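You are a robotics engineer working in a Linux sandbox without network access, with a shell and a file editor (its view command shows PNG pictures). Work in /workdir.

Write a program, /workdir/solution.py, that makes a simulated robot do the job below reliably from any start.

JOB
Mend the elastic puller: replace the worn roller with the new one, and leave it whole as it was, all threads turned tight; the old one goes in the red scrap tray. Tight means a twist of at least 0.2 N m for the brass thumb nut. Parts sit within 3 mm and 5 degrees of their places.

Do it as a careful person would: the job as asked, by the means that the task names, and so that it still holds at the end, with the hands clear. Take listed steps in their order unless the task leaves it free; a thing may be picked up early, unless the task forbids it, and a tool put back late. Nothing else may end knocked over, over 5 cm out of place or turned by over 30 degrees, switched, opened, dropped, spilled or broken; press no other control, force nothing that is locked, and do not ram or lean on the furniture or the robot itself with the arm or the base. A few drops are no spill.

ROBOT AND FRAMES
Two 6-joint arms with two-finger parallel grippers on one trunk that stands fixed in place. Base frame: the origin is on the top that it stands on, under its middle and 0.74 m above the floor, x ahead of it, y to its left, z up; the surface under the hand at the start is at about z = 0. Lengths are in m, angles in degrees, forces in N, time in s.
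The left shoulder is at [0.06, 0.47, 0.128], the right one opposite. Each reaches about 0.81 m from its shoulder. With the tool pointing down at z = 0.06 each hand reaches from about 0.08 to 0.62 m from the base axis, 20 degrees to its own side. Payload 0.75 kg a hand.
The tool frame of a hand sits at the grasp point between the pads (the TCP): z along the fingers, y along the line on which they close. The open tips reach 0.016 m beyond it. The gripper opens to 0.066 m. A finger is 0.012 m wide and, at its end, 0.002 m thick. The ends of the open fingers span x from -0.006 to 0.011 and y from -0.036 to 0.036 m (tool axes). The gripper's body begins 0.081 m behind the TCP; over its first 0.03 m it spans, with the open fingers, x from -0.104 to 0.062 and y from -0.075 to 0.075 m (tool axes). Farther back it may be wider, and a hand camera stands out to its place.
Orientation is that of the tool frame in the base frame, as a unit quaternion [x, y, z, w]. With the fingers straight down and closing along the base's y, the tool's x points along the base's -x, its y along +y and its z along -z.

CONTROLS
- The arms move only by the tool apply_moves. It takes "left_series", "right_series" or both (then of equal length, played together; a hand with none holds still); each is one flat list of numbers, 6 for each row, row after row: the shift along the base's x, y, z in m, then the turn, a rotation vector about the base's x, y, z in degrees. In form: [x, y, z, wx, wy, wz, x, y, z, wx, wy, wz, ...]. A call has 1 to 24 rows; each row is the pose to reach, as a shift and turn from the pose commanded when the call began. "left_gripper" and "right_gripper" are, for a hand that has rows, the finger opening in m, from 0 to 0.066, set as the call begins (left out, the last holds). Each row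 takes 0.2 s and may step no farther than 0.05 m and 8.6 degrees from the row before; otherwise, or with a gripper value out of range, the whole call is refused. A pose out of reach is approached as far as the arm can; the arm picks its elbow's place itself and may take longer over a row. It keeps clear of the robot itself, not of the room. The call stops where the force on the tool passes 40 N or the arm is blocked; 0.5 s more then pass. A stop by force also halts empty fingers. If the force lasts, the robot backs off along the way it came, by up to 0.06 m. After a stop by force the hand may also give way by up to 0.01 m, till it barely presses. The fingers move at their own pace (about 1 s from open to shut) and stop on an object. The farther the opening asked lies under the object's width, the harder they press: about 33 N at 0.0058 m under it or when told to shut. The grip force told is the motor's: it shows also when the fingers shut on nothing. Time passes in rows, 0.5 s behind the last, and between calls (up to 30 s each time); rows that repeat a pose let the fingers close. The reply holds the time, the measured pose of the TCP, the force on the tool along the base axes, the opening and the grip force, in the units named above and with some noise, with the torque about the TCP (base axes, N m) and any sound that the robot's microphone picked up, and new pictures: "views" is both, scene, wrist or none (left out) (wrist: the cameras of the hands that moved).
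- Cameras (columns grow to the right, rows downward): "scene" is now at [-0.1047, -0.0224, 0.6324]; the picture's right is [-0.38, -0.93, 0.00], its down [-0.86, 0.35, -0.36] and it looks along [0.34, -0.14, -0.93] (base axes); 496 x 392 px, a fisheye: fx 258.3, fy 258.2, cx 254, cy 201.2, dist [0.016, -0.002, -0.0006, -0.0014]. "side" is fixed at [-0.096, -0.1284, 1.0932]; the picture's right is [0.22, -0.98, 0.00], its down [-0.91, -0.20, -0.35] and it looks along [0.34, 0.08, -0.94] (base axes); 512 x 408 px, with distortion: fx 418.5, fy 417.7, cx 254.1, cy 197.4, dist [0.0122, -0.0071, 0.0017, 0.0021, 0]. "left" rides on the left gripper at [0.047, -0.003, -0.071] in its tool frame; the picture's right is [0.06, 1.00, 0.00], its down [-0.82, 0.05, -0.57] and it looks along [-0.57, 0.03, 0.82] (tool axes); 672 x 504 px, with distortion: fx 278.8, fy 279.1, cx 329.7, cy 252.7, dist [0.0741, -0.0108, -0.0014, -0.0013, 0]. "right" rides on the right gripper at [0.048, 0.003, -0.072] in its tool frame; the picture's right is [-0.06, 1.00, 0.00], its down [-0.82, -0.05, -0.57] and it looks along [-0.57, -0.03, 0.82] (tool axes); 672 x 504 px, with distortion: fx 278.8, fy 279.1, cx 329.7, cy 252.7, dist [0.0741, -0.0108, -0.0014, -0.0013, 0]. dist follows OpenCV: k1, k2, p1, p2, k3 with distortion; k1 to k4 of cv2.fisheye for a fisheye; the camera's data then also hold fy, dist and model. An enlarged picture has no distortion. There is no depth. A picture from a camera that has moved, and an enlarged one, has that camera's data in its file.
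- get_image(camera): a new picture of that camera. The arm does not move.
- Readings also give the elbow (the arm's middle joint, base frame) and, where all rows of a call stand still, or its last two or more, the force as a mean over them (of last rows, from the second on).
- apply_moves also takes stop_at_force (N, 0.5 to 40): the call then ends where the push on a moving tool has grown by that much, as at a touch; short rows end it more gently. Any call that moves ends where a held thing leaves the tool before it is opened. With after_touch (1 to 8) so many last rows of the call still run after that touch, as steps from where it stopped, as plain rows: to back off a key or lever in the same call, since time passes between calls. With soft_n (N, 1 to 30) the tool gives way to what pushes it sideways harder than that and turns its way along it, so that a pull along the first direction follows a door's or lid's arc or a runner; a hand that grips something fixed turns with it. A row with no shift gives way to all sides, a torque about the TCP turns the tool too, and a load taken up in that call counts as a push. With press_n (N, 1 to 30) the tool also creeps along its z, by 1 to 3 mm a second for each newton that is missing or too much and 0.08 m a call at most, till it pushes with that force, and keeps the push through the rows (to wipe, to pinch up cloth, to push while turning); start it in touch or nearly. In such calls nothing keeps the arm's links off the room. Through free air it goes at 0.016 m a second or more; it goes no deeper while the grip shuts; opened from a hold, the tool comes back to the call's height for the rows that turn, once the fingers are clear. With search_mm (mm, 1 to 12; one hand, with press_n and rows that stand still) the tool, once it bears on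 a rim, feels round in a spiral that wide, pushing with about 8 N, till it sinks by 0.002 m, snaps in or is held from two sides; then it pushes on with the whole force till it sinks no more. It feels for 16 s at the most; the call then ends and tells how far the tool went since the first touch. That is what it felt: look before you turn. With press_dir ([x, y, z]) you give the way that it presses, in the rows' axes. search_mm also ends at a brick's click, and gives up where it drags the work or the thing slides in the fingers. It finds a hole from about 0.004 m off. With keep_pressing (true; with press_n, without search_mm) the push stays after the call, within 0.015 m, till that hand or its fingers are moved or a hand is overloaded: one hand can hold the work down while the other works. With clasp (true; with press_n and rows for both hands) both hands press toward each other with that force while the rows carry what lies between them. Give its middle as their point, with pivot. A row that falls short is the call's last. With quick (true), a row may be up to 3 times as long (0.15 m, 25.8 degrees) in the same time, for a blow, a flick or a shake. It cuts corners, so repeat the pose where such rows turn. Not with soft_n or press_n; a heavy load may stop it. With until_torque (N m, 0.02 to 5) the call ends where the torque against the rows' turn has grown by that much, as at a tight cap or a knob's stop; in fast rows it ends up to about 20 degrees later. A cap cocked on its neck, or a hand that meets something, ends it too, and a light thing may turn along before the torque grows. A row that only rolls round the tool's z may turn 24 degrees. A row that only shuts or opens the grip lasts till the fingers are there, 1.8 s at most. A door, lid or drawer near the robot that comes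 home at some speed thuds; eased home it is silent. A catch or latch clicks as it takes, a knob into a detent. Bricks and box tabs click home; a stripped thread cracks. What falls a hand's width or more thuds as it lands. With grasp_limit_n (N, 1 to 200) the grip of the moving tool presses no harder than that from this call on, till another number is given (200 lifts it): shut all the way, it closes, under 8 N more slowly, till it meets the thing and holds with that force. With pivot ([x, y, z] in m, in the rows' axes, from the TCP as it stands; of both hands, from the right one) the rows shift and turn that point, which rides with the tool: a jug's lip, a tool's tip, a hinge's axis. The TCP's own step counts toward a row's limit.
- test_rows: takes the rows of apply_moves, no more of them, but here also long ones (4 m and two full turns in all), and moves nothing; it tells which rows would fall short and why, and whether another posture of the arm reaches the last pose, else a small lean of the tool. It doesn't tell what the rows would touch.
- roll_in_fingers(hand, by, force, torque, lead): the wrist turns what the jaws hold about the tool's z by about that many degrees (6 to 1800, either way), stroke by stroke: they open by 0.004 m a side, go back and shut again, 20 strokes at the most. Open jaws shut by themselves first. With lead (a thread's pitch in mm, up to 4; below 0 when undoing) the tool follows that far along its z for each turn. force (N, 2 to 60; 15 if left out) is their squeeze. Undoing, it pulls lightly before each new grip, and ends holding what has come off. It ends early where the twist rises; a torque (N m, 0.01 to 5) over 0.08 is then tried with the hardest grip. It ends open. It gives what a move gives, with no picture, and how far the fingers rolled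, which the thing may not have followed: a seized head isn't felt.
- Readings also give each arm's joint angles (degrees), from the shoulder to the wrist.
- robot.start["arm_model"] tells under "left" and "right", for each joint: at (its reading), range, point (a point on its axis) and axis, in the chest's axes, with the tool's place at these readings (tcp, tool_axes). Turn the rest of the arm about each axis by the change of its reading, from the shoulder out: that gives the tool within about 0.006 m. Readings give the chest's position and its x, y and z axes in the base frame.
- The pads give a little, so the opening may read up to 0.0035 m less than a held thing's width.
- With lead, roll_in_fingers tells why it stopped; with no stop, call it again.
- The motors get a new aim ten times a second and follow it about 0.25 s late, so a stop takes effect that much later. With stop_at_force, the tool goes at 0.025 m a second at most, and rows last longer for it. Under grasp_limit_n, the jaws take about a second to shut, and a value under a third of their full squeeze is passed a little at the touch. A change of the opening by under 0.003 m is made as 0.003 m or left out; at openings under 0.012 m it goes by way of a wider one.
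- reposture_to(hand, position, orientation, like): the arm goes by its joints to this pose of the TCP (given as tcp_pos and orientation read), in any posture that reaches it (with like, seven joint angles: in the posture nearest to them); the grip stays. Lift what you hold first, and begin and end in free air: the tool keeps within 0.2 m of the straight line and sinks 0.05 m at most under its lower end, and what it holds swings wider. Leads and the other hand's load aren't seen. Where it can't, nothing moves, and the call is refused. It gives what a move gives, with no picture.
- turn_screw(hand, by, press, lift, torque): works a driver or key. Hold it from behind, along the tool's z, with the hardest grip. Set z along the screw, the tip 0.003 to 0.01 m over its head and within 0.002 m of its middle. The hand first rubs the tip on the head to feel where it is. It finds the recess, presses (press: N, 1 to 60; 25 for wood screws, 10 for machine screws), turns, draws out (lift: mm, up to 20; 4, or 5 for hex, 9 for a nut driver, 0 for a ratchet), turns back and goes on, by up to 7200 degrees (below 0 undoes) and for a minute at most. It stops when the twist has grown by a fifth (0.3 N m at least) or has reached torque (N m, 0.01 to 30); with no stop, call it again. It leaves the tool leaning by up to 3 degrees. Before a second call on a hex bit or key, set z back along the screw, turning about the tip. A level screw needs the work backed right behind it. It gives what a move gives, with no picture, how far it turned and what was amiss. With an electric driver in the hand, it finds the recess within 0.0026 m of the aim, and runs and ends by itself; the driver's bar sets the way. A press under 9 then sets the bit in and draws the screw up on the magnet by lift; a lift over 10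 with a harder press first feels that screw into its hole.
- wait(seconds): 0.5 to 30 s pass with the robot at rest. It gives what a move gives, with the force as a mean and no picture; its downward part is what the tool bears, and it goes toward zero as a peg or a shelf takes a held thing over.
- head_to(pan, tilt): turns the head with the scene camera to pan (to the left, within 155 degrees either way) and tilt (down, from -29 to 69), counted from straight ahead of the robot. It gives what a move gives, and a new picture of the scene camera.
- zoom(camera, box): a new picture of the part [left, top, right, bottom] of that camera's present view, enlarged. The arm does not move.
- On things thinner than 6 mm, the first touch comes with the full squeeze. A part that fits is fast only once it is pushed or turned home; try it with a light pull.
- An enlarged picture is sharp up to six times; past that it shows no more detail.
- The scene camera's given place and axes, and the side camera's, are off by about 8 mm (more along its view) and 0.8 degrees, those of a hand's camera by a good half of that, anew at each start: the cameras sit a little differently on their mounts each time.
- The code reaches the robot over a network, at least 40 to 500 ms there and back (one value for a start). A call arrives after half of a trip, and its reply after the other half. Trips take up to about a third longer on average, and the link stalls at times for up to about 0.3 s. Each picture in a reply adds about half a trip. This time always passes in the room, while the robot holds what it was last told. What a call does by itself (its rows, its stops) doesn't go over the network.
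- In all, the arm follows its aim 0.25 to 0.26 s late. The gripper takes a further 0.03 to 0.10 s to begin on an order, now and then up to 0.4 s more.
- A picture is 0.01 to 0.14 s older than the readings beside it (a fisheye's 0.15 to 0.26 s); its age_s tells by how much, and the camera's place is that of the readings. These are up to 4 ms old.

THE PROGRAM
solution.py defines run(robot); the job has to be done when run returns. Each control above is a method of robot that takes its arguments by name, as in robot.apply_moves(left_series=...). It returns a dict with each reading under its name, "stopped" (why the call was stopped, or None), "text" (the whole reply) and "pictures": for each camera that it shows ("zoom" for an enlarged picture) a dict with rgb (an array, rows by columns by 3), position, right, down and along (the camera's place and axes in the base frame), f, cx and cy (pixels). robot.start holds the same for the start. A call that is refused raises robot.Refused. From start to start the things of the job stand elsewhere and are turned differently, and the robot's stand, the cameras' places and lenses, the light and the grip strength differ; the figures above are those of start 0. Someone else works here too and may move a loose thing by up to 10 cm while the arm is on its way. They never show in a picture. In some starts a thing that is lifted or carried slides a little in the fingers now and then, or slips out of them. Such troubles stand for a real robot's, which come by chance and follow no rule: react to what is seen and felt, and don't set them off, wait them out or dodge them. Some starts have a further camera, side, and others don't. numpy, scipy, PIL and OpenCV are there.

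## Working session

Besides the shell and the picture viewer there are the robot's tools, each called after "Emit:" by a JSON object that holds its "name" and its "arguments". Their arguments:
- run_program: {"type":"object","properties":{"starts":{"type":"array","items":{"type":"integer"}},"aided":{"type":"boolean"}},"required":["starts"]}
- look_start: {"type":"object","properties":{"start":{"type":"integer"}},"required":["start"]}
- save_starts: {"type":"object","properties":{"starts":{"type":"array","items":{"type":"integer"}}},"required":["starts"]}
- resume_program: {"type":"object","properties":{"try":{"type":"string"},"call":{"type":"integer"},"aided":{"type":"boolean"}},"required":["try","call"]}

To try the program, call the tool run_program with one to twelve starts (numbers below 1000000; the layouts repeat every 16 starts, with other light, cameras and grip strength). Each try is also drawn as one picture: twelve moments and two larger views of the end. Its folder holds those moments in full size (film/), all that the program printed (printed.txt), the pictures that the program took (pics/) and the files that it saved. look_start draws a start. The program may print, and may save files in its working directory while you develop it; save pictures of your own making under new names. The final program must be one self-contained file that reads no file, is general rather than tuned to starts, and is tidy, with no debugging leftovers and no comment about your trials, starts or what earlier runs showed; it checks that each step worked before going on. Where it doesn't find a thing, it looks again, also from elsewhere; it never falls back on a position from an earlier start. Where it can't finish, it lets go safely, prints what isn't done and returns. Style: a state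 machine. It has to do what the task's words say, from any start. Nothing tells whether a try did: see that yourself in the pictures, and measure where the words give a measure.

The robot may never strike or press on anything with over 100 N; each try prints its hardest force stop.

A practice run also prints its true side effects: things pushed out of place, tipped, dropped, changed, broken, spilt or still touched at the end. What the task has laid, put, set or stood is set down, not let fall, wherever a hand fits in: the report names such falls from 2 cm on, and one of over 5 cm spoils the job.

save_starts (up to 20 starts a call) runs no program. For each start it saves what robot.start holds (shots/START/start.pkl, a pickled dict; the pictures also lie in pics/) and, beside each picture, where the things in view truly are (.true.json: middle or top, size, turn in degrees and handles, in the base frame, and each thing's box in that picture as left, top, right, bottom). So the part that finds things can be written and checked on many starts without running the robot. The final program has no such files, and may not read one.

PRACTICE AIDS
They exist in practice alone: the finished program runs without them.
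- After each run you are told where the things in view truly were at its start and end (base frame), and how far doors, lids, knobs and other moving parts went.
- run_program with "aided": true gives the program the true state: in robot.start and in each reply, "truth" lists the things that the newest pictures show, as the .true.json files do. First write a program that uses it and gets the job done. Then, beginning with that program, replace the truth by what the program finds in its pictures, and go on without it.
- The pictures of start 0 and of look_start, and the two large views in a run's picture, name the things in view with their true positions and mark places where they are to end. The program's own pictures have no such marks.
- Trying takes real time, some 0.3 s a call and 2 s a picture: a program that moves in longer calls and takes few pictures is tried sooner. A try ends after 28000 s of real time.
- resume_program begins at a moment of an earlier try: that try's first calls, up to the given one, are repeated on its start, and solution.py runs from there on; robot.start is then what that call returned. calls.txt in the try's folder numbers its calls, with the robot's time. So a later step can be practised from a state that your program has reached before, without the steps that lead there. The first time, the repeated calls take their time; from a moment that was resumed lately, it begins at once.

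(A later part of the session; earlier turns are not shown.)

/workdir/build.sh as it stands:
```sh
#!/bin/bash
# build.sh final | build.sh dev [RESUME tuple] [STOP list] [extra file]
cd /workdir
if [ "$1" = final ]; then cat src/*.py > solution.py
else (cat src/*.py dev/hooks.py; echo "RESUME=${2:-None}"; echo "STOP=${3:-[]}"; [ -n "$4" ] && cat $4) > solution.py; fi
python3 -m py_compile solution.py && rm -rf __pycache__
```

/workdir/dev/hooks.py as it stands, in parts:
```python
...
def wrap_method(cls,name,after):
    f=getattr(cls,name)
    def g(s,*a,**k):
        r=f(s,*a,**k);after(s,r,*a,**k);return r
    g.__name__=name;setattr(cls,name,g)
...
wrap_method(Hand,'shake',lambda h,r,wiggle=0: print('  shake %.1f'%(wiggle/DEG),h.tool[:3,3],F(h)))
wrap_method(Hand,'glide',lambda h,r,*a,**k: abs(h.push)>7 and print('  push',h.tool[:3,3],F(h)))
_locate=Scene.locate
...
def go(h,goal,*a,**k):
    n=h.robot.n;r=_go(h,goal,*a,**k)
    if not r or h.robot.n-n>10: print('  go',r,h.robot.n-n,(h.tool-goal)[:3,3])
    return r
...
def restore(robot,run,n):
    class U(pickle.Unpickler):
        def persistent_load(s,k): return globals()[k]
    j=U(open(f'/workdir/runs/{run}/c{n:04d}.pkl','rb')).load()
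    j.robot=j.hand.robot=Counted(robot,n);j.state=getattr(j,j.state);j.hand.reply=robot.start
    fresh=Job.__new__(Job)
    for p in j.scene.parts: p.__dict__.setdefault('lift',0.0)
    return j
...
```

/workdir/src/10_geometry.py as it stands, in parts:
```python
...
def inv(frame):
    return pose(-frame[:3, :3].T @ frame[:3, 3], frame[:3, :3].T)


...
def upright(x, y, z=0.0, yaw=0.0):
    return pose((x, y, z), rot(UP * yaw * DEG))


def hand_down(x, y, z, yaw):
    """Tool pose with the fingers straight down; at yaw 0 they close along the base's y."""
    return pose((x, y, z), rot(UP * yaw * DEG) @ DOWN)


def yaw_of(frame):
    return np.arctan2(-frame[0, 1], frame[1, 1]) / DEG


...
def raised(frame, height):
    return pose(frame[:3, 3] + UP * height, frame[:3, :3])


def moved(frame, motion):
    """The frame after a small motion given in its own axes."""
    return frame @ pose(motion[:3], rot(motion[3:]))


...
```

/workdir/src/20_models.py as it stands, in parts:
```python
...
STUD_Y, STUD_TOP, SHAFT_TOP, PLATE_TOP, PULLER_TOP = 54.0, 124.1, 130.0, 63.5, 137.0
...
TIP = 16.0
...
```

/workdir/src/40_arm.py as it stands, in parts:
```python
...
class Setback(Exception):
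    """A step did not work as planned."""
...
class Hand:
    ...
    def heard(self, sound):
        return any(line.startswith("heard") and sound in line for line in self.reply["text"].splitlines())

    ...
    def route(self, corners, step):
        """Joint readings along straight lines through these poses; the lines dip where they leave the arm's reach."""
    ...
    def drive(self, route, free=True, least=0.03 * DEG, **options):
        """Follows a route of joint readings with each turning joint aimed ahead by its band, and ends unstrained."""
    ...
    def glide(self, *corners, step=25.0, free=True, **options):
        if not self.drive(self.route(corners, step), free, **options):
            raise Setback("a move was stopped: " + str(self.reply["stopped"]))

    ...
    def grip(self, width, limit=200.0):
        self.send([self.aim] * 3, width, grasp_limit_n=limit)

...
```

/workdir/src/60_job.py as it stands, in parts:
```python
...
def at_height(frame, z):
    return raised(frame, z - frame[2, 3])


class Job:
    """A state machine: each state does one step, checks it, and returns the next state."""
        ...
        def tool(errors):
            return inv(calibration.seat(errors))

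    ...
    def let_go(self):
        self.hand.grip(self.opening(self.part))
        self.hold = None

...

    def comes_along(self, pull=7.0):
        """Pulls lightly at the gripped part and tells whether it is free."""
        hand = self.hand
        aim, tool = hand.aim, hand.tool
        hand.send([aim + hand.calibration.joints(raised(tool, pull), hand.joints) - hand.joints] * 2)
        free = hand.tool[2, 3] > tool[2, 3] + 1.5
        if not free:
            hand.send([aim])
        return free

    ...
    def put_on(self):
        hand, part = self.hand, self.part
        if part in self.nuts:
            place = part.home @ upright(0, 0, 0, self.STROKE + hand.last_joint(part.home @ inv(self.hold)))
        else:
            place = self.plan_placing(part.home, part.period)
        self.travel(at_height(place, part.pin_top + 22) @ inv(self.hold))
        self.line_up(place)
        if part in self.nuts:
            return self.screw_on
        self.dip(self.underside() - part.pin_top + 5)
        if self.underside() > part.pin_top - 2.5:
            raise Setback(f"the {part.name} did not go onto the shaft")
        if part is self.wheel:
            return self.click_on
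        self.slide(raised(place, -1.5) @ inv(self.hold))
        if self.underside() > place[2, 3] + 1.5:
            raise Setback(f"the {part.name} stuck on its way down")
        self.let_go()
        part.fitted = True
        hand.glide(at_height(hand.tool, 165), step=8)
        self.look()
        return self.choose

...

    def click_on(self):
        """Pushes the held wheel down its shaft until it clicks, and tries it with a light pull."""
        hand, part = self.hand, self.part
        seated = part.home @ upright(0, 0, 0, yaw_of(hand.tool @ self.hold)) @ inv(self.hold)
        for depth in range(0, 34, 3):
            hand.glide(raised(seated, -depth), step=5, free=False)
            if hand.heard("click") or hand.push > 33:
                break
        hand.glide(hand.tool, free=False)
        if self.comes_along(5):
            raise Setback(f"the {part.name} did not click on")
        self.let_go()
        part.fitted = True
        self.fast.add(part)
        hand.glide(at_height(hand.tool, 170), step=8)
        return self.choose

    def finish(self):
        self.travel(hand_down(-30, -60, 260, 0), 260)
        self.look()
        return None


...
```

```bash
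cd /workdir; cat runs/019_start0/log.txt | cut -c1-170
```

```text
== 454 screw_on right thumb nut t=822 real 0
  dip 5.8 [ -0.23 -54.05 123.24] F[-2.7 -4.3 -1.2] T0.06 w24.8 g32
  along False [ -0.24 -52.18 146.99] F[ 0.6  2.7 -0.1] T0.08 w24.0 g32
== 460 tighten right thumb nut t=832 real 13
  grip [  0.05 -54.07 144.67] F[-2.2 -1.5  0.3] T-0.02 w24.0 g33
  grip [  0.45 -53.67 144.86] F[2.8 5.2 0.7] T-0.03 w24.8 g33
  grip [ -0.95 -54.07 144.17] F[1.1 1.2 2.3] T0.01 w24.8 g33
  grip [  0.54 -53.77 142.85] F[1.7 4.4 0.7] T0.10 w24.0 g33
  grip [  0.34 -53.57 140.66] F[-0.5 -1.2  0.7] T0.13 w24.8 g33
  grip [ -0.26 -53.67 140.16] F[-0.2  0.1 -0.6] T0.01 w24.8 g34
  turn_home 0.00 drag 0.13 j6 149 [ -0.37 -53.67 139.26] F[0.7 2.2 0.5] T0.12 w24.8 g33
  grip [ -0.77 -54.27 139.35] F[ 1.4  3.7 -0.1] T-0.02 w24.0 g33
  turn_home 0.45 drag 0.13 j6 -85 [ -0.66 -53.96 139.15] F[2.5 3.8 1.3] T0.58 w24.0 g33
== 552 choose right thumb nut t=973 real 181
== 552 pick_up left thumb nut t=973 real 181
  look 555 0.00 n0 res [ 0.  0. -0.] at [-155.29   43.58   74.47] yaw 60
  locate left thumb nut 0.94 n121 [-155.6    44.42   -0.18] d [-0.04 -0.01 -0.18] yaw 122.1
  look 557 0.00 n0 res [ 0.  0. -0.] at [-154.45   44.17   39.47] yaw 60
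  locate left thumb nut 0.91 n119 [-155.62   44.64   -0.13] d [-0.02  0.22 -0.13] yaw 122.1
  grip [-155.58   44.72   23.82] F[ 0.5  2.3 -0.6] T0.02 w24.0 g33
  look 564 0.00 n0 res [-0.  0. -0.] at [-155.34   44.46   46.86] yaw 60
  held 0.94 [-0.38  0.16 24.11] vs grasp [ 0.3  -0.23 -0.3   0.07  0.19  0.01] w24.0
== 564 put_on left thumb nut t=992 real 201
  look 567 0.70 n268 res [-0.38 -0.07  0.27] at [  0.38  55.37 169.53] yaw -150
  held 0.81 [-0.36  0.16 24.08] vs grasp [ 0.29 -0.21 -0.26  0.22  0.17  0.  ] w24.0
  look 569 0.64 n228 res [-0.19 -0.1   0.24] at [  0.29  54.6  157.95] yaw -150
  held 0.85 [-0.36  0.13 24.  ] vs grasp [ 0.26 -0.23 -0.18  0.2   0.28  0.  ] w24.0
  lined [ -0.06  53.93 127.07] tilt 0.2 F[ 1.6  3.7 -0.4] T-0.02 w24.0 g33
== 570 screw_on left thumb nut t=1005 real 219
  dip 6.0 [ -0.33  54.01 123.57] F[-1.6 -2.  -1. ] T-0.02 w24.0 g33
  along False [ -0.5   54.75 146.67] F[2.1 4.3 3.5] T0.11 w24.0 g33
== 576 tighten left thumb nut t=1016 real 234
  grip [ -0.59  53.97 145.66] F[ 2.7  4.1 -0.3] T0.01 w24.8 g33
  grip [  0.1   54.37 144.74] F[ 0.   0.  -0.7] T-0.02 w24.8 g32
  grip [ -0.5   54.17 143.65] F[ 2.   1.8 -0.7] T0.01 w24.0 g33
  grip [ -0.5   54.07 142.46] F[ 1.7  1.4 -0.2] T0.06 w24.0 g33
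  grip [ -0.4   54.07 140.56] F[-1.  -0.7  0.9] T-0.01 w24.8 g33
  grip [ -0.2   54.27 140.55] F[ 0.4  0.2 -0.1] T0.00 w24.8 g33
  turn_home 0.00 drag 0.13 j6 149 [ -0.71  54.67 139.65] F[ 2.9  3.9 -0.3] T0.14 w24.8 g33
  grip [ -0.01  54.17 139.45] F[1.8 3.7 1. ] T-0.12 w24.0 g33
  turn_home 0.38 drag 0.13 j6 -69 [ -0.01  53.77 139.16] F[1.8 2.  0.2] T0.51 w24.0 g33
== 675 choose left thumb nut t=1164 real 395
== 675 pick_up hand wheel t=1164 real 395
  look 678 0.36 n20 res [0.29 0.01 0.03] at [-109.14   19.12   71.39] yaw -165
  locate hand wheel 0.65 n116 [-107.76   19.46   -0.03] d [-0.22 -0.18 -0.03] yaw 105.0
  look 680 0.55 n7 res [0.14 0.01 0.05] at [-109.47   19.88   38.93] yaw -165
  locate hand wheel 0.77 n137 [-107.9    19.48    0.13] d [-0.13  0.02  0.13] yaw 105.0
  grip [-109.83   18.96   19.22] F[ 1.  -0.6 -0.1] T0.01 w28.4 g33
  look 687 0.56 n13 res [0.28 0.   0.04] at [-108.74   20.43   43.62] yaw -165
  held 0.80 [ 1.04  0.07 19.25] vs grasp [-0.07  0.98 -0.03  0.49 -0.09  0.  ] w28.4
== 687 put_on hand wheel t=1184 real 413
  look 690 0.88 n352 res [ 0.05 -0.05  0.1 ] at [  0.31   0.92 170.52] yaw 90
  held 0.62 [ 1.04  0.11 19.29] vs grasp [-0.11  0.98 -0.07  0.41 -0.07  0.  ] w28.4
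  look 693 0.84 n353 res [-0.15 -0.04  0.02] at [  1.93   1.05 159.  ] yaw 90
  held 0.65 [ 1.03  0.08 19.22] vs grasp [-0.09  0.99  0.    0.48 -0.02 -0.  ] w28.4
  go True 11 [-0.29  0.02  0.08]
  lined [ -0.21   0.09 132.58] tilt 0.3 F[2.6 6.  1.3] T-0.06 w28.4 g33
  dip 7.6 [ -0.44   0.31 125.31] F[0.8 1.2 0.8] T-0.03 w28.4 g33
== 705 click_on hand wheel t=1212 real 450
  push [ -0.21   1.6  139.27] F[2.2 5.4 8.4] T-0.04 w28.4 g32
  push [ -0.21   1.51 139.27] F[-1.6 -1.7  8.4] T-0.06 w28.4 g33
  push [ -0.31   1.51 139.16] F[-5.6 -6.6  9.6] T-0.02 w28.4 g33
  push [ -0.31   1.52 139.16] F[-4.4 -7.8 14.2] T-0.05 w28.4 g33
  push [ -0.32   1.52 139.05] F[-6.7 -9.  16.2] T0.00 w28.4 g33
  push [ -0.42   1.52 138.95] F[-2.7 -3.6 22.7] T0.00 w28.4 g33
  push [ -0.42   1.52 138.85] F[-5.7 -8.3 22. ] T-0.04 w28.4 g33
  !call 715 apply_moves ['heard: snap'] None
  push [ -0.62   1.23 137.95] F[ -8.3 -12.5  25.1] T-0.02 w28.4 g33
  push [ -0.62   1.83 136.54] F[-6.4 -9.8 28.4] T-0.03 w28.0 g32
  push [ -0.63   1.83 136.33] F[ -6.2 -10.4  31.8] T0.01 w28.0 g33
  along False [ -0.72   1.83 136.53] F[ 3.3  4.2 -0.6] T0.05 w28.0 g33
== 722 choose hand wheel t=1245 real 497
== 722 finish hand wheel t=1245 real 497
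  look 724 0.86 n894 res [ 0.1  -0.04 -0.02] at [-29.47 -59.2  263.41] yaw 0
== END 724 setbacks 0
```

View /workdir/runs/019_start0/film.png

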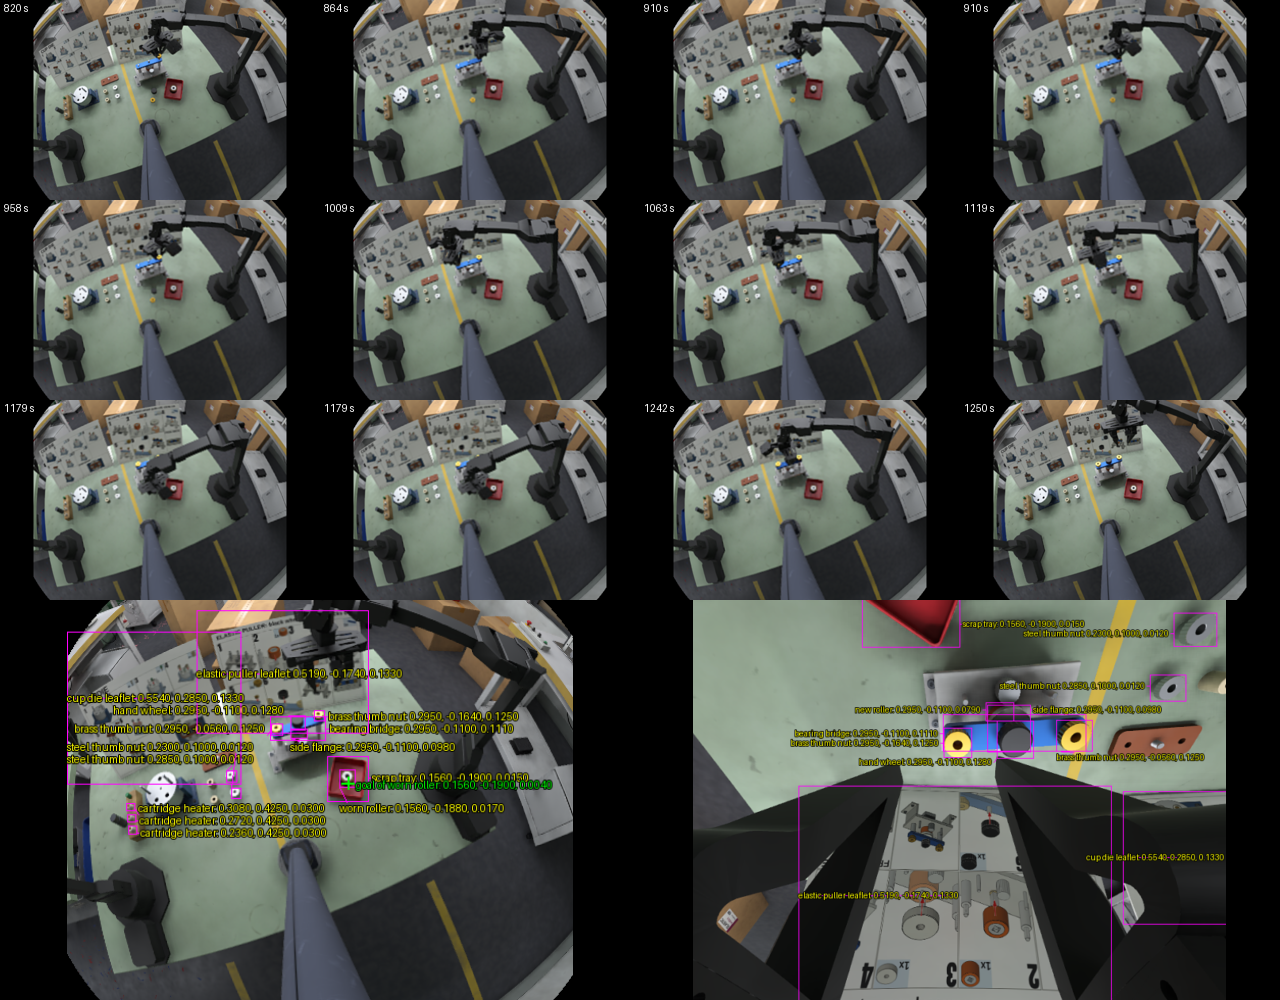

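```bash
cd /workdir
python3 - <<'EOF'
p='/workdir/src/60_job.py';s=open(p).read()
a=s.index("    def click_on(self):");b=s.index("    def finish(self):")
s=s[:a]+'''    def press(self, goal, most):
        """Aims ever deeper below a pose until something snaps, the hand passes that pose or it pushes with `most` N."""
        hand, snapped = self.hand, False
        for depth in range(0, 45, 2):
            whole = hand.drive(hand.route([raised(goal, -depth)], 5), free=False)
            snapped = hand.heard("snap")
            if snapped or not whole or hand.push > most or hand.tool[2, 3] < goal[2, 3] - 2.5:
                break
        hand.glide(hand.tool, free=False)
        return snapped

    def snap_on(self):
        """Pushes the wheel down its shaft until it snaps on; where the grip is too weak for that, with the fingertips."""
        hand, part = self.hand, self.part
        seated = part.home @ upright(0, 0, 0, yaw_of(hand.tool @ self.hold)) @ inv(self.hold)
        snapped = self.press(seated, 30)
        self.let_go()
        part.fitted = True
        hand.glide(at_height(hand.tool, 168), step=8)
        if not snapped:
            hand.grip(6)
            top = moved(hand_down(0, 0, PULLER_TOP + TIP, yaw_of(hand.tool)), [-3.7, 0, 0, 0, 0, 0])
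            hand.go(raised(top, 5), 0.7, 1.0, step=6)
            snapped = self.press(top, 38)
            hand.glide(at_height(hand.tool, 168), step=8)
        if not snapped:
            raise Setback(f"the {part.name} did not snap on")
        self.fast.add(part)
        return self.choose

'''+s[b:]
s=s.replace("return self.click_on","return self.snap_on")
s=s.replace('''    def comes_along(self, pull=7.0):
        """Pulls lightly at the gripped part and tells whether it is free."""''','''    def comes_along(self):
        """Pulls lightly at the gripped nut and tells whether it is off its thread."""''').replace("raised(tool, pull), hand.joints","raised(tool, 7), hand.joints")
open(p,'w').write(s)
p='/workdir/dev/hooks.py';s=open(p).read()
s=s.replace("wrap_method(Hand,'glide',","wrap_method(Hand,'drive',")
s=s.replace("    fresh=Job.__new__(Job)\n","")
open(p,'w').write(s)
EOF
./build.sh dev
```

```text
(no output)
```

Emit:
{"name": "run_program", "arguments": {"starts": [17,18,19,20,21,22,23,24,25,26]}}

```text
start 17: the program ran to its end; ended at 106 s after 35 calls; force stops 1, the hardest at 40 N; side effects: none; picture: runs/020_start17/film.png
truly, at the start (base frame, m): new roller middle [0.345, 0.016, 0.013], turned -22.0 degrees; side flange middle [0.295, -0.11, 0.098], turned -90.0 degrees; bearing bridge middle [0.295, -0.11, 0.111], turned -90.0 degrees; brass thumb nut middle [0.295, -0.056, 0.125], turned -90.0 degrees; brass thumb nut middle [0.295, -0.164, 0.125], turned -90.0 degrees; hand wheel middle [0.295, -0.11, 0.128], turned -90.0 degrees; worn roller middle [0.295, -0.11, 0.079], turned -90.0 degrees; red scrap tray top [0.172, -0.095, 0.004], turned 27.0 degrees; steel thumb nut middle [0.285, 0.1, 0.012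], turned -90.0 degrees; steel thumb nut middle [0.23, 0.1, 0.012], turned -90.0 degrees; ceramic spacer middle [0.285, 0.16, 0.014], turned -90.0 degrees; ceramic spacer middle [0.23, 0.16, 0.014], turned -90.0 degrees; insulating plate middle [0.36, 0.125, 0.011], turned -90.0 degrees; scrap tray middle [0.172, -0.095, 0.015], turned 27.0 degrees; elastic puller leaflet middle [0.521, -0.273, 0.133], turned -93.0 degrees; cup die leaflet middle [0.554, 0.285, 0.133], turned -90.0 degrees
truly, at the end (base frame, m): new roller middle [0.345, 0.016, 0.013], turned -22.0 degrees; side flange middle [0.295, -0.11, 0.098], turned -90.0 degrees; bearing bridge middle [0.295, -0.11, 0.111], turned -90.0 degrees; brass thumb nut middle [0.295, -0.056, 0.125], turned -90.0 degrees; brass thumb nut middle [0.295, -0.164, 0.125], turned -90.0 degrees; hand wheel middle [0.295, -0.11, 0.128], turned -90.0 degrees; worn roller middle [0.295, -0.11, 0.079], turned -90.0 degrees; red scrap tray top [0.172, -0.095, 0.004], turned 27.0 degrees; steel thumb nut middle [0.285, 0.1, 0.012], turned -90.0 degrees; steel thumb nut middle [0.23, 0.1, 0.012], turned -90.0 degrees; scrap tray middle [0.172, -0.095, 0.015], turned 27.0 degrees; ceramic spacer middle [0.285, 0.16, 0.014], turned -90.0 degrees; insulating plate middle [0.36, 0.125, 0.011], turned -90.0 degrees; ceramic spacer middle [0.23, 0.16, 0.014], turned -90.0 degrees; elastic puller leaflet middle [0.521, -0.273, 0.133], turned -93.0 degrees; cup die leaflet middle [0.554, 0.285, 0.133], turned -90.0 degrees

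start 18: the program ran to its end; ended at 1307 s after 712 calls; force stops 0; side effects: none; picture: runs/020_start18/film.png
truly, at the start (base frame, m): new roller middle [0.414, -0.105, 0.013], turned -99.0 degrees; side flange middle [0.345, -0.16, 0.098], turned -90.0 degrees; bearing bridge middle [0.345, -0.16, 0.111], turned -90.0 degrees; brass thumb nut middle [0.345, -0.106, 0.125], turned -90.0 degrees; brass thumb nut middle [0.345, -0.214, 0.125], turned -90.0 degrees; hand wheel middle [0.345, -0.16, 0.128], turned -90.0 degrees; worn roller middle [0.345, -0.16, 0.079], turned -90.0 degrees; red scrap tray top [0.21, -0.151, 0.004], turned 149.0 degrees; cartridge heater middle [0.358, 0.375, 0.03], turned -90.0 degrees; cartridge heater middle [0.322, 0.375, 0.03], turned -90.0 degrees; cartridge heater middle [0.286, 0.375, 0.03], turned -90.0 degrees; elastic puller leaflet middle [0.599, -0.325, 0.133], turned -94.0 degrees; scrap tray middle [0.21, -0.151, 0.015], turned 149.0 degrees; cup die leaflet middle [0.604, 0.235, 0.133], turned -90.0 degrees; blue-tipped underwire middle [0.304, 0.833, 0.062], turned -50.0 degrees
truly, at the end (base frame, m): new roller middle [0.345, -0.16, 0.079], turned -90.0 degrees; side flange middle [0.345, -0.16, 0.098], turned -148.0 degrees; bearing bridge middle [0.345, -0.16, 0.111], turned -90.0 degrees; brass thumb nut middle [0.345, -0.106, 0.125], turned 140.0 degrees; brass thumb nut middle [0.345, -0.214, 0.125], turned 151.0 degrees; hand wheel middle [0.345, -0.16, 0.128], turned -165.0 degrees; worn roller middle [0.213, -0.149, 0.017], turned -106.0 degrees; red scrap tray top [0.21, -0.15, 0.004], turned 149.0 degrees; cartridge heater middle [0.358, 0.375, 0.03], turned -90.0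 degrees; cartridge heater middle [0.322, 0.375, 0.03], turned -90.0 degrees; scrap tray middle [0.21, -0.15, 0.015], turned 149.0 degrees; cartridge heater middle [0.286, 0.375, 0.03], turned -90.0 degrees; elastic puller leaflet middle [0.599, -0.325, 0.133], turned -94.0 degrees; steel thumb nut middle [0.335, 0.05, 0.012], turned -90.0 degrees; steel thumb nut middle [0.28, 0.05, 0.012], turned -90.0 degrees; cup die leaflet middle [0.604, 0.235, 0.133], turned -90.0 degrees

start 19: the program ran to its end; ended at 755 s after 392 calls; force stops 0; side effects: ep roller is still touched; picture: runs/020_start19/film.png
truly, at the start (base frame, m): new roller middle [0.25, -0.121, 0.013], turned -29.0 degrees; side flange middle [0.345, -0.11, 0.098], turned -90.0 degrees; bearing bridge middle [0.345, -0.11, 0.111], turned -90.0 degrees; brass thumb nut middle [0.345, -0.056, 0.125], turned -90.0 degrees; brass thumb nut middle [0.345, -0.164, 0.125], turned -90.0 degrees; hand wheel middle [0.345, -0.11, 0.128], turned -90.0 degrees; worn roller middle [0.345, -0.11, 0.079], turned -90.0 degrees; red scrap tray top [0.378, -0.305, 0.004], turned 67.0 degrees; cartridge heater middle [0.358, 0.425, 0.03], turned -90.0 degrees; cartridge heater middle [0.322, 0.425, 0.03], turned -90.0 degrees; cartridge heater middle [0.286, 0.425, 0.03], turned -90.0 degrees; scrap tray middle [0.378, -0.305, 0.015], turned 67.0 degrees; elastic puller leaflet middle [0.605, -0.264, 0.133], turned -90.0 degrees; cup die leaflet middle [0.604, 0.285, 0.133], turned -90.0 degrees; ceramic spacer middle [0.335, 0.16, 0.014], turned -90.0 degrees; ceramic spacer middle [0.28, 0.16, 0.014], turned -90.0 degrees
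truly, at the end (base frame, m): new roller middle [0.249, -0.121, 0.039], turned -29.0 degrees; side flange middle [0.214, -0.246, 0.006], turned -105.0 degrees; bearing bridge middle [0.189, -0.116, 0.005], turned -90.0 degrees; brass thumb nut middle [0.274, -0.235, 0.009], turned 27.0 degrees; brass thumb nut middle [0.249, -0.056, 0.009], turned 80.0 degrees; hand wheel middle [0.252, -0.186, 0.009], turned -1.0 degrees; worn roller middle [0.38, -0.304, 0.017], turned -143.0 degrees; red scrap tray top [0.378, -0.305, 0.004], turned 67.0 degrees; steel thumb nut middle [0.28, 0.1, 0.012], turned -90.0 degrees; scrap tray middle [0.378, -0.305, 0.015], turned 67.0 degrees; steel thumb nut middle [0.335, 0.1, 0.012], turned -90.0 degrees; cartridge heater middle [0.358, 0.425, 0.03], turned -90.0 degrees; ceramic spacer middle [0.28, 0.16, 0.014], turned -90.0 degrees; cartridge heater middle [0.322, 0.425, 0.03], turned -90.0 degrees; ceramic spacer middle [0.335, 0.16, 0.014], turned -90.0 degrees; insulating plate middle [0.41, 0.125, 0.011], turned -90.0 degrees
CRASH    self.travel(at_height(place, part.pin_top + 22) @ inv(self.hold))
                ~~~~~~~~~^^^^^^^^^^^^^^^^^^^^^^^^^^
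  File "solution.py", line 1022, in at_height
    return raised(frame, z - frame[2, 3])
                             ~~~~~^^^^^^
TypeError: 'NoneType' object is not subscriptable

start 20: the program ran to its end; ended at 129 s after 54 calls; force stops 0; side effects: none; picture: runs/020_start20/film.png
truly, at the start (base frame, m): new roller middle [0.21, -0.113, 0.013], turned 128.0 degrees; side flange middle [0.345, -0.11, 0.098], turned -90.0 degrees; bearing bridge middle [0.345, -0.11, 0.111], turned -90.0 degrees; brass thumb nut middle [0.345, -0.056, 0.125], turned -90.0 degrees; brass thumb nut middle [0.345, -0.164, 0.125], turned -90.0 degrees; hand wheel middle [0.345, -0.11, 0.128], turned -90.0 degrees; worn roller middle [0.345, -0.11, 0.079], turned -90.0 degrees; red scrap tray top [0.421, -0.199, 0.004], turned -91.0 degrees; cartridge heater middle [0.358, 0.425, 0.03], turned -90.0 degrees; cartridge heater middle [0.322, 0.425, 0.03], turned -90.0 degrees; cartridge heater middle [0.286, 0.425, 0.03], turned -90.0 degrees; scrap tray middle [0.421, -0.199, 0.015], turned -91.0 degrees; elastic puller leaflet middle [0.589, -0.249, 0.133], turned -92.0 degrees; cup die leaflet middle [0.604, 0.285, 0.133], turned -90.0 degrees; ceramic spacer middle [0.335, 0.16, 0.014], turned -90.0 degrees; ceramic spacer middle [0.28, 0.16, 0.014], turned -90.0 degrees
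truly, at the end (base frame, m): new roller middle [0.21, -0.113, 0.013], turned 128.0 degrees; side flange middle [0.345, -0.11, 0.098], turned -90.0 degrees; bearing bridge middle [0.345, -0.11, 0.111], turned -90.0 degrees; brass thumb nut middle [0.345, -0.056, 0.125], turned -90.0 degrees; brass thumb nut middle [0.345, -0.164, 0.125], turned -90.0 degrees; hand wheel middle [0.249, -0.166, 0.009], turned -15.0 degrees; worn roller middle [0.345, -0.11, 0.079], turned -90.0 degrees; red scrap tray top [0.421, -0.199, 0.004], turned -91.0 degrees; scrap tray middle [0.421, -0.199, 0.015], turned -91.0 degrees; cartridge heater middle [0.358, 0.425, 0.03], turned -90.0 degrees; cartridge heater middle [0.322, 0.425, 0.03], turned -90.0 degrees; steel thumb nut middle [0.28, 0.1, 0.012], turned -90.0 degrees; cartridge heater middle [0.286, 0.425, 0.03], turned -90.0 degrees; steel thumb nut middle [0.335, 0.1, 0.012], turned -90.0 degrees; ceramic spacer middle [0.28, 0.16, 0.014], turned -90.0 degrees; cup die leaflet middle [0.604, 0.285, 0.133], turned -90.0 degrees

start 21: the program ran to its end; ended at 113 s after 50 calls; force stops 0; side effects: ep wheel is still touched; picture: runs/020_start21/film.png
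truly, at the start (base frame, m): new roller middle [0.211, 0.037, 0.013], turned -50.0 degrees; side flange middle [0.295, -0.11, 0.098], turned -90.0 degrees; bearing bridge middle [0.295, -0.11, 0.111], turned -90.0 degrees; brass thumb nut middle [0.295, -0.056, 0.125], turned -90.0 degrees; brass thumb nut middle [0.295, -0.164, 0.125], turned -90.0 degrees; hand wheel middle [0.295, -0.11, 0.128], turned -90.0 degrees; worn roller middle [0.295, -0.11, 0.079], turned -90.0 degrees; red scrap tray top [0.115, -0.154, 0.004], turned 18.0 degrees; cartridge heater middle [0.308, 0.425, 0.03], turned -90.0 degrees; cartridge heater middle [0.272, 0.425, 0.03], turned -90.0 degrees; cartridge heater middle [0.236, 0.425, 0.03], turned -90.0 degrees; elastic puller leaflet middle [0.491, -0.213, 0.133], turned -86.0 degrees; cup die leaflet middle [0.554, 0.285, 0.133], turned -90.0 degrees; ceramic spacer middle [0.285, 0.16, 0.014], turned -90.0 degrees; ceramic spacer middle [0.23, 0.16, 0.014], turned -90.0 degrees
truly, at the end (base frame, m): new roller middle [0.211, 0.037, 0.013], turned -50.0 degrees; side flange middle [0.295, -0.11, 0.098], turned -90.0 degrees; bearing bridge middle [0.295, -0.11, 0.111], turned -90.0 degrees; brass thumb nut middle [0.295, -0.056, 0.125], turned -90.0 degrees; brass thumb nut middle [0.295, -0.164, 0.125], turned -90.0 degrees; hand wheel middle [0.295, -0.111, 0.146], turned -90.0 degrees; red scrap tray top [0.115, -0.154, 0.004], turned 18.0 degrees; elastic puller leaflet middle [0.491, -0.213, 0.133], turned -86.0 degrees; scrap tray middle [0.115, -0.154, 0.015], turned 18.0 degrees; steel thumb nut middle [0.285, 0.1, 0.012], turned -90.0 degrees; steel thumb nut middle [0.23, 0.1, 0.012], turned -90.0 degrees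; insulating plate middle [0.36, 0.125, 0.011], turned -90.0 degrees; cartridge heater middle [0.308, 0.425, 0.03], turned -90.0 degrees; cartridge heater middle [0.272, 0.425, 0.03], turned -90.0 degrees; ceramic spacer middle [0.285, 0.16, 0.014], turned -90.0 degrees; cartridge heater middle [0.236, 0.425, 0.03], turned -90.0 degrees

start 22: the program ran to its end; ended at 660 s after 345 calls; force stops 0; side effects: ep roller is still touched; picture: runs/020_start22/film.png
truly, at the start (base frame, m): new roller middle [0.191, -0.069, 0.013], turned 155.0 degrees; side flange middle [0.295, -0.11, 0.098], turned -90.0 degrees; bearing bridge middle [0.295, -0.11, 0.111], turned -90.0 degrees; brass thumb nut middle [0.295, -0.056, 0.125], turned -90.0 degrees; brass thumb nut middle [0.295, -0.164, 0.125], turned -90.0 degrees; hand wheel middle [0.295, -0.11, 0.128], turned -90.0 degrees; worn roller middle [0.295, -0.11, 0.079], turned -90.0 degrees; red scrap tray top [0.191, -0.21, 0.004], turned -89.0 degrees; cartridge heater middle [0.308, 0.425, 0.03], turned -90.0 degrees; cartridge heater middle [0.272, 0.425, 0.03], turned -90.0 degrees; elastic puller leaflet middle [0.524, -0.253, 0.133], turned -79.0 degrees; cartridge heater middle [0.236, 0.425, 0.03], turned -90.0 degrees; scrap tray middle [0.191, -0.21, 0.015], turned -89.0 degrees; cup die leaflet middle [0.554, 0.285, 0.133], turned -90.0 degrees; ceramic spacer middle [0.285, 0.16, 0.014], turned -90.0 degrees; ceramic spacer middle [0.23, 0.16, 0.014], turned -90.0 degrees
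truly, at the end (base frame, m): new roller middle [0.192, -0.065, 0.037], turned 155.0 degrees; side flange middle [0.091, -0.165, 0.006], turned -75.0 degrees; bearing bridge middle [0.271, -0.308, 0.005], turned -180.0 degrees; brass thumb nut middle [0.115, -0.066, 0.009], turned -71.0 degrees; brass thumb nut middle [0.14, -0.117, 0.009], turned 18.0 degrees; hand wheel middle [0.283, -0.249, 0.009], turned 90.0 degrees; worn roller middle [0.193, -0.208, 0.017], turned -149.0 degrees; red scrap tray top [0.192, -0.21, 0.004], turned -89.0 degrees; scrap tray middle [0.192, -0.21, 0.015], turned -89.0 degrees; steel thumb nut middle [0.23, 0.1, 0.012], turned -90.0 degrees; steel thumb nut middle [0.285, 0.1, 0.012], turned -90.0 degrees; ceramic spacer middle [0.23, 0.16, 0.014], turned -90.0 degrees; ceramic spacer middle [0.285, 0.16, 0.014], turned -90.0 degrees; insulating plate middle [0.36, 0.125, 0.011], turned -90.0 degrees; cartridge heater middle [0.308, 0.425, 0.03], turned -90.0 degrees; cartridge heater middle [0.272, 0.425, 0.03], turned -90.0 degrees
CRASH    self.travel(at_height(place, part.pin_top + 22) @ inv(self.hold))
                ~~~~~~~~~^^^^^^^^^^^^^^^^^^^^^^^^^^
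  File "solution.py", line 1022, in at_height
    return raised(frame, z - frame[2, 3])
                             ~~~~~^^^^^^
TypeError: 'NoneType' object is not subscriptable

start 23: the program ran to its end; ended at 700 s after 396 calls; force stops 0; side effects: ep flange is still touched; picture: runs/020_start23/film.png
truly, at the start (base frame, m): new roller middle [0.145, -0.023, 0.013], turned -51.0 degrees; side flange middle [0.295, -0.11, 0.098], turned -90.0 degrees; bearing bridge middle [0.295, -0.11, 0.111], turned -90.0 degrees; brass thumb nut middle [0.295, -0.056, 0.125], turned -90.0 degrees; brass thumb nut middle [0.295, -0.164, 0.125], turned -90.0 degrees; hand wheel middle [0.295, -0.11, 0.128], turned -90.0 degrees; worn roller middle [0.295, -0.11, 0.079], turned -90.0 degrees; red scrap tray top [0.141, -0.189, 0.004], turned -103.0 degrees; elastic puller leaflet middle [0.526, -0.296, 0.133], turned -92.0 degrees; cartridge heater middle [0.308, 0.425, 0.03], turned -90.0 degrees; cartridge heater middle [0.272, 0.425, 0.03], turned -90.0 degrees; cartridge heater middle [0.236, 0.425, 0.03], turned -90.0 degrees; cup die leaflet middle [0.554, 0.285, 0.133], turned -90.0 degrees; scrap tray middle [0.141, -0.189, 0.015], turned -103.0 degrees; ceramic spacer middle [0.285, 0.16, 0.014], turned -90.0 degrees; ceramic spacer middle [0.23, 0.16, 0.014], turned -90.0 degrees
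truly, at the end (base frame, m): new roller middle [0.295, -0.11, 0.079], turned -90.0 degrees; side flange middle [0.295, -0.11, 0.134], turned -75.0 degrees; bearing bridge middle [0.272, -0.308, 0.005], turned -180.0 degrees; brass thumb nut middle [0.127, -0.079, 0.009], turned -20.0 degrees; brass thumb nut middle [0.272, -0.247, 0.009], turned -135.0 degrees; hand wheel middle [0.201, -0.09, 0.009], turned 15.0 degrees; worn roller middle [0.14, -0.188, 0.017], turned -119.0 degrees; red scrap tray top [0.141, -0.188, 0.004], turned -103.0 degrees; scrap tray middle [0.141, -0.188, 0.015], turned -103.0 degrees; steel thumb nut middle [0.285, 0.1, 0.012], turned -90.0 degrees; steel thumb nut middle [0.23, 0.1, 0.012], turned -90.0 degrees; cartridge heater middle [0.308, 0.425, 0.03], turned -90.0 degrees; insulating plate middle [0.36, 0.125, 0.011], turned -90.0 degrees; cartridge heater middle [0.272, 0.425, 0.03], turned -90.0 degrees; elastic puller leaflet middle [0.526, -0.296, 0.133], turned -92.0 degrees; cartridge heater middle [0.236, 0.425, 0.03], turned -90.0 degrees

start 24: the program ran to its end; ended at 131 s after 59 calls; force stops 0; side effects: none; picture: runs/020_start24/film.png
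truly, at the start (base frame, m): new roller middle [0.17, -0.001, 0.013], turned -72.0 degrees; side flange middle [0.345, -0.11, 0.098], turned -90.0 degrees; bearing bridge middle [0.345, -0.11, 0.111], turned -90.0 degrees; brass thumb nut middle [0.345, -0.056, 0.125], turned -90.0 degrees; brass thumb nut middle [0.345, -0.164, 0.125], turned -90.0 degrees; hand wheel middle [0.345, -0.11, 0.128], turned -90.0 degrees; worn roller middle [0.345, -0.11, 0.079], turned -90.0 degrees; red scrap tray top [0.196, -0.232, 0.004], turned -169.0 degrees; cartridge heater middle [0.286, 0.425, 0.03], turned -90.0 degrees; cartridge heater middle [0.322, 0.425, 0.03], turned -90.0 degrees; cartridge heater middle [0.358, 0.425, 0.03], turned -90.0 degrees; scrap tray middle [0.196, -0.232, 0.015], turned -169.0 degrees; elastic puller leaflet middle [0.538, -0.189, 0.133], turned -78.0 degrees; cup die leaflet middle [0.604, 0.285, 0.133], turned -90.0 degrees; ceramic spacer middle [0.28, 0.16, 0.014], turned -90.0 degrees; ceramic spacer middle [0.335, 0.16, 0.014], turned -90.0 degrees
truly, at the end (base frame, m): new roller middle [0.17, -0.001, 0.013], turned -72.0 degrees; side flange middle [0.345, -0.11, 0.098], turned -90.0 degrees; bearing bridge middle [0.345, -0.11, 0.111], turned -90.0 degrees; brass thumb nut middle [0.345, -0.056, 0.125], turned -90.0 degrees; brass thumb nut middle [0.345, -0.164, 0.125], turned -90.0 degrees; hand wheel middle [0.25, -0.115, 0.009], turned -30.0 degrees; red scrap tray top [0.196, -0.232, 0.004], turned -169.0 degrees; scrap tray middle [0.196, -0.232, 0.015], turned -169.0 degrees; steel thumb nut middle [0.28, 0.1, 0.012], turned -90.0 degrees; steel thumb nut middle [0.335, 0.1, 0.012], turned -90.0 degrees; ceramic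 spacer middle [0.28, 0.16, 0.014], turned -90.0 degrees; ceramic spacer middle [0.335, 0.16, 0.014], turned -90.0 degrees; elastic puller leaflet middle [0.538, -0.189, 0.133], turned -78.0 degrees; insulating plate middle [0.41, 0.125, 0.011], turned -90.0 degrees; cartridge heater middle [0.286, 0.425, 0.03], turned -90.0 degrees; cartridge heater middle [0.322, 0.425, 0.03], turned -90.0 degrees

start 25: the program ran to its end; ended at 139 s after 58 calls; force stops 0; side effects: none; picture: runs/020_start25/film.png
truly, at the start (base frame, m): new roller middle [0.271, 0.027, 0.013], turned 76.0 degrees; side flange middle [0.345, -0.11, 0.098], turned -90.0 degrees; bearing bridge middle [0.345, -0.11, 0.111], turned -90.0 degrees; brass thumb nut middle [0.345, -0.056, 0.125], turned -90.0 degrees; brass thumb nut middle [0.345, -0.164, 0.125], turned -90.0 degrees; hand wheel middle [0.345, -0.11, 0.128], turned -90.0 degrees; worn roller middle [0.345, -0.11, 0.079], turned -90.0 degrees; red scrap tray top [0.195, -0.135, 0.004], turned -162.0 degrees; cartridge heater middle [0.358, 0.425, 0.03], turned -90.0 degrees; cartridge heater middle [0.322, 0.425, 0.03], turned -90.0 degrees; elastic puller leaflet middle [0.547, -0.304, 0.133], turned -86.0 degrees; cup die leaflet middle [0.604, 0.285, 0.133], turned -90.0 degrees; ceramic spacer middle [0.335, 0.16, 0.014], turned -90.0 degrees; scrap tray middle [0.195, -0.135, 0.015], turned -162.0 degrees; ceramic spacer middle [0.28, 0.16, 0.014], turned -90.0 degrees; insulating plate middle [0.41, 0.125, 0.011], turned -90.0 degrees
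truly, at the end (base frame, m): new roller middle [0.271, 0.027, 0.013], turned 76.0 degrees; side flange middle [0.345, -0.11, 0.098], turned -90.0 degrees; bearing bridge middle [0.345, -0.11, 0.111], turned -90.0 degrees; brass thumb nut middle [0.345, -0.056, 0.125], turned -90.0 degrees; brass thumb nut middle [0.345, -0.164, 0.125], turned -90.0 degrees; hand wheel middle [0.25, -0.209, 0.009], turned 75.0 degrees; worn roller middle [0.345, -0.11, 0.079], turned -90.0 degrees; red scrap tray top [0.195, -0.135, 0.004], turned -162.0 degrees; scrap tray middle [0.195, -0.135, 0.015], turned -162.0 degrees; cartridge heater middle [0.358, 0.425, 0.03], turned -90.0 degrees; cartridge heater middle [0.322, 0.425, 0.03], turned -90.0 degrees; elastic puller leaflet middle [0.547, -0.304, 0.133], turned -86.0 degrees; steel thumb nut middle [0.28, 0.1, 0.012], turned -90.0 degrees; steel thumb nut middle [0.335, 0.1, 0.012], turned -90.0 degrees; cup die leaflet middle [0.604, 0.285, 0.133], turned -90.0 degrees; ceramic spacer middle [0.28, 0.16, 0.014], turned -90.0 degrees

start 26: the program ran to its end; ended at 1150 s after 701 calls; force stops 0; side effects: none; picture: runs/020_start26/film.png
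truly, at the start (base frame, m): new roller middle [0.302, 0.017, 0.013], turned 67.0 degrees; side flange middle [0.295, -0.11, 0.098], turned -90.0 degrees; bearing bridge middle [0.295, -0.11, 0.111], turned -90.0 degrees; brass thumb nut middle [0.295, -0.056, 0.125], turned -90.0 degrees; brass thumb nut middle [0.295, -0.164, 0.125], turned -90.0 degrees; hand wheel middle [0.295, -0.11, 0.128], turned -90.0 degrees; worn roller middle [0.295, -0.11, 0.079], turned -90.0 degrees; red scrap tray top [0.118, -0.124, 0.004], turned -97.0 degrees; cartridge heater middle [0.308, 0.425, 0.03], turned -90.0 degrees; cartridge heater middle [0.272, 0.425, 0.03], turned -90.0 degrees; cartridge heater middle [0.236, 0.425, 0.03], turned -90.0 degrees; elastic puller leaflet middle [0.48, -0.238, 0.133], turned -95.0 degrees; cup die leaflet middle [0.554, 0.285, 0.133], turned -90.0 degrees; scrap tray middle [0.118, -0.124, 0.015], turned -97.0 degrees; ceramic spacer middle [0.285, 0.16, 0.014], turned -90.0 degrees; ceramic spacer middle [0.23, 0.16, 0.014], turned -90.0 degrees
truly, at the end (base frame, m): new roller middle [0.295, -0.11, 0.079], turned 0.0 degrees; side flange middle [0.295, -0.11, 0.098], turned -89.0 degrees; bearing bridge middle [0.295, -0.11, 0.111], turned -90.0 degrees; brass thumb nut middle [0.295, -0.056, 0.125], turned 143.0 degrees; brass thumb nut middle [0.295, -0.164, 0.125], turned 144.0 degrees; hand wheel middle [0.295, -0.11, 0.128], turned -88.0 degrees; worn roller middle [0.116, -0.124, 0.017], turned -112.0 degrees; red scrap tray top [0.118, -0.124, 0.004], turned -97.0 degrees; elastic puller leaflet middle [0.48, -0.238, 0.133], turned -95.0 degrees; scrap tray middle [0.118, -0.124, 0.015], turned -97.0 degrees; cartridge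 heater middle [0.308, 0.425, 0.03], turned -90.0 degrees; cartridge heater middle [0.272, 0.425, 0.03], turned -90.0 degrees; cartridge heater middle [0.236, 0.425, 0.03], turned -90.0 degrees; steel thumb nut middle [0.285, 0.1, 0.012], turned -90.0 degrees; steel thumb nut middle [0.23, 0.1, 0.012], turned -90.0 degrees; cup die leaflet middle [0.554, 0.285, 0.133], turned -90.0 degrees
```

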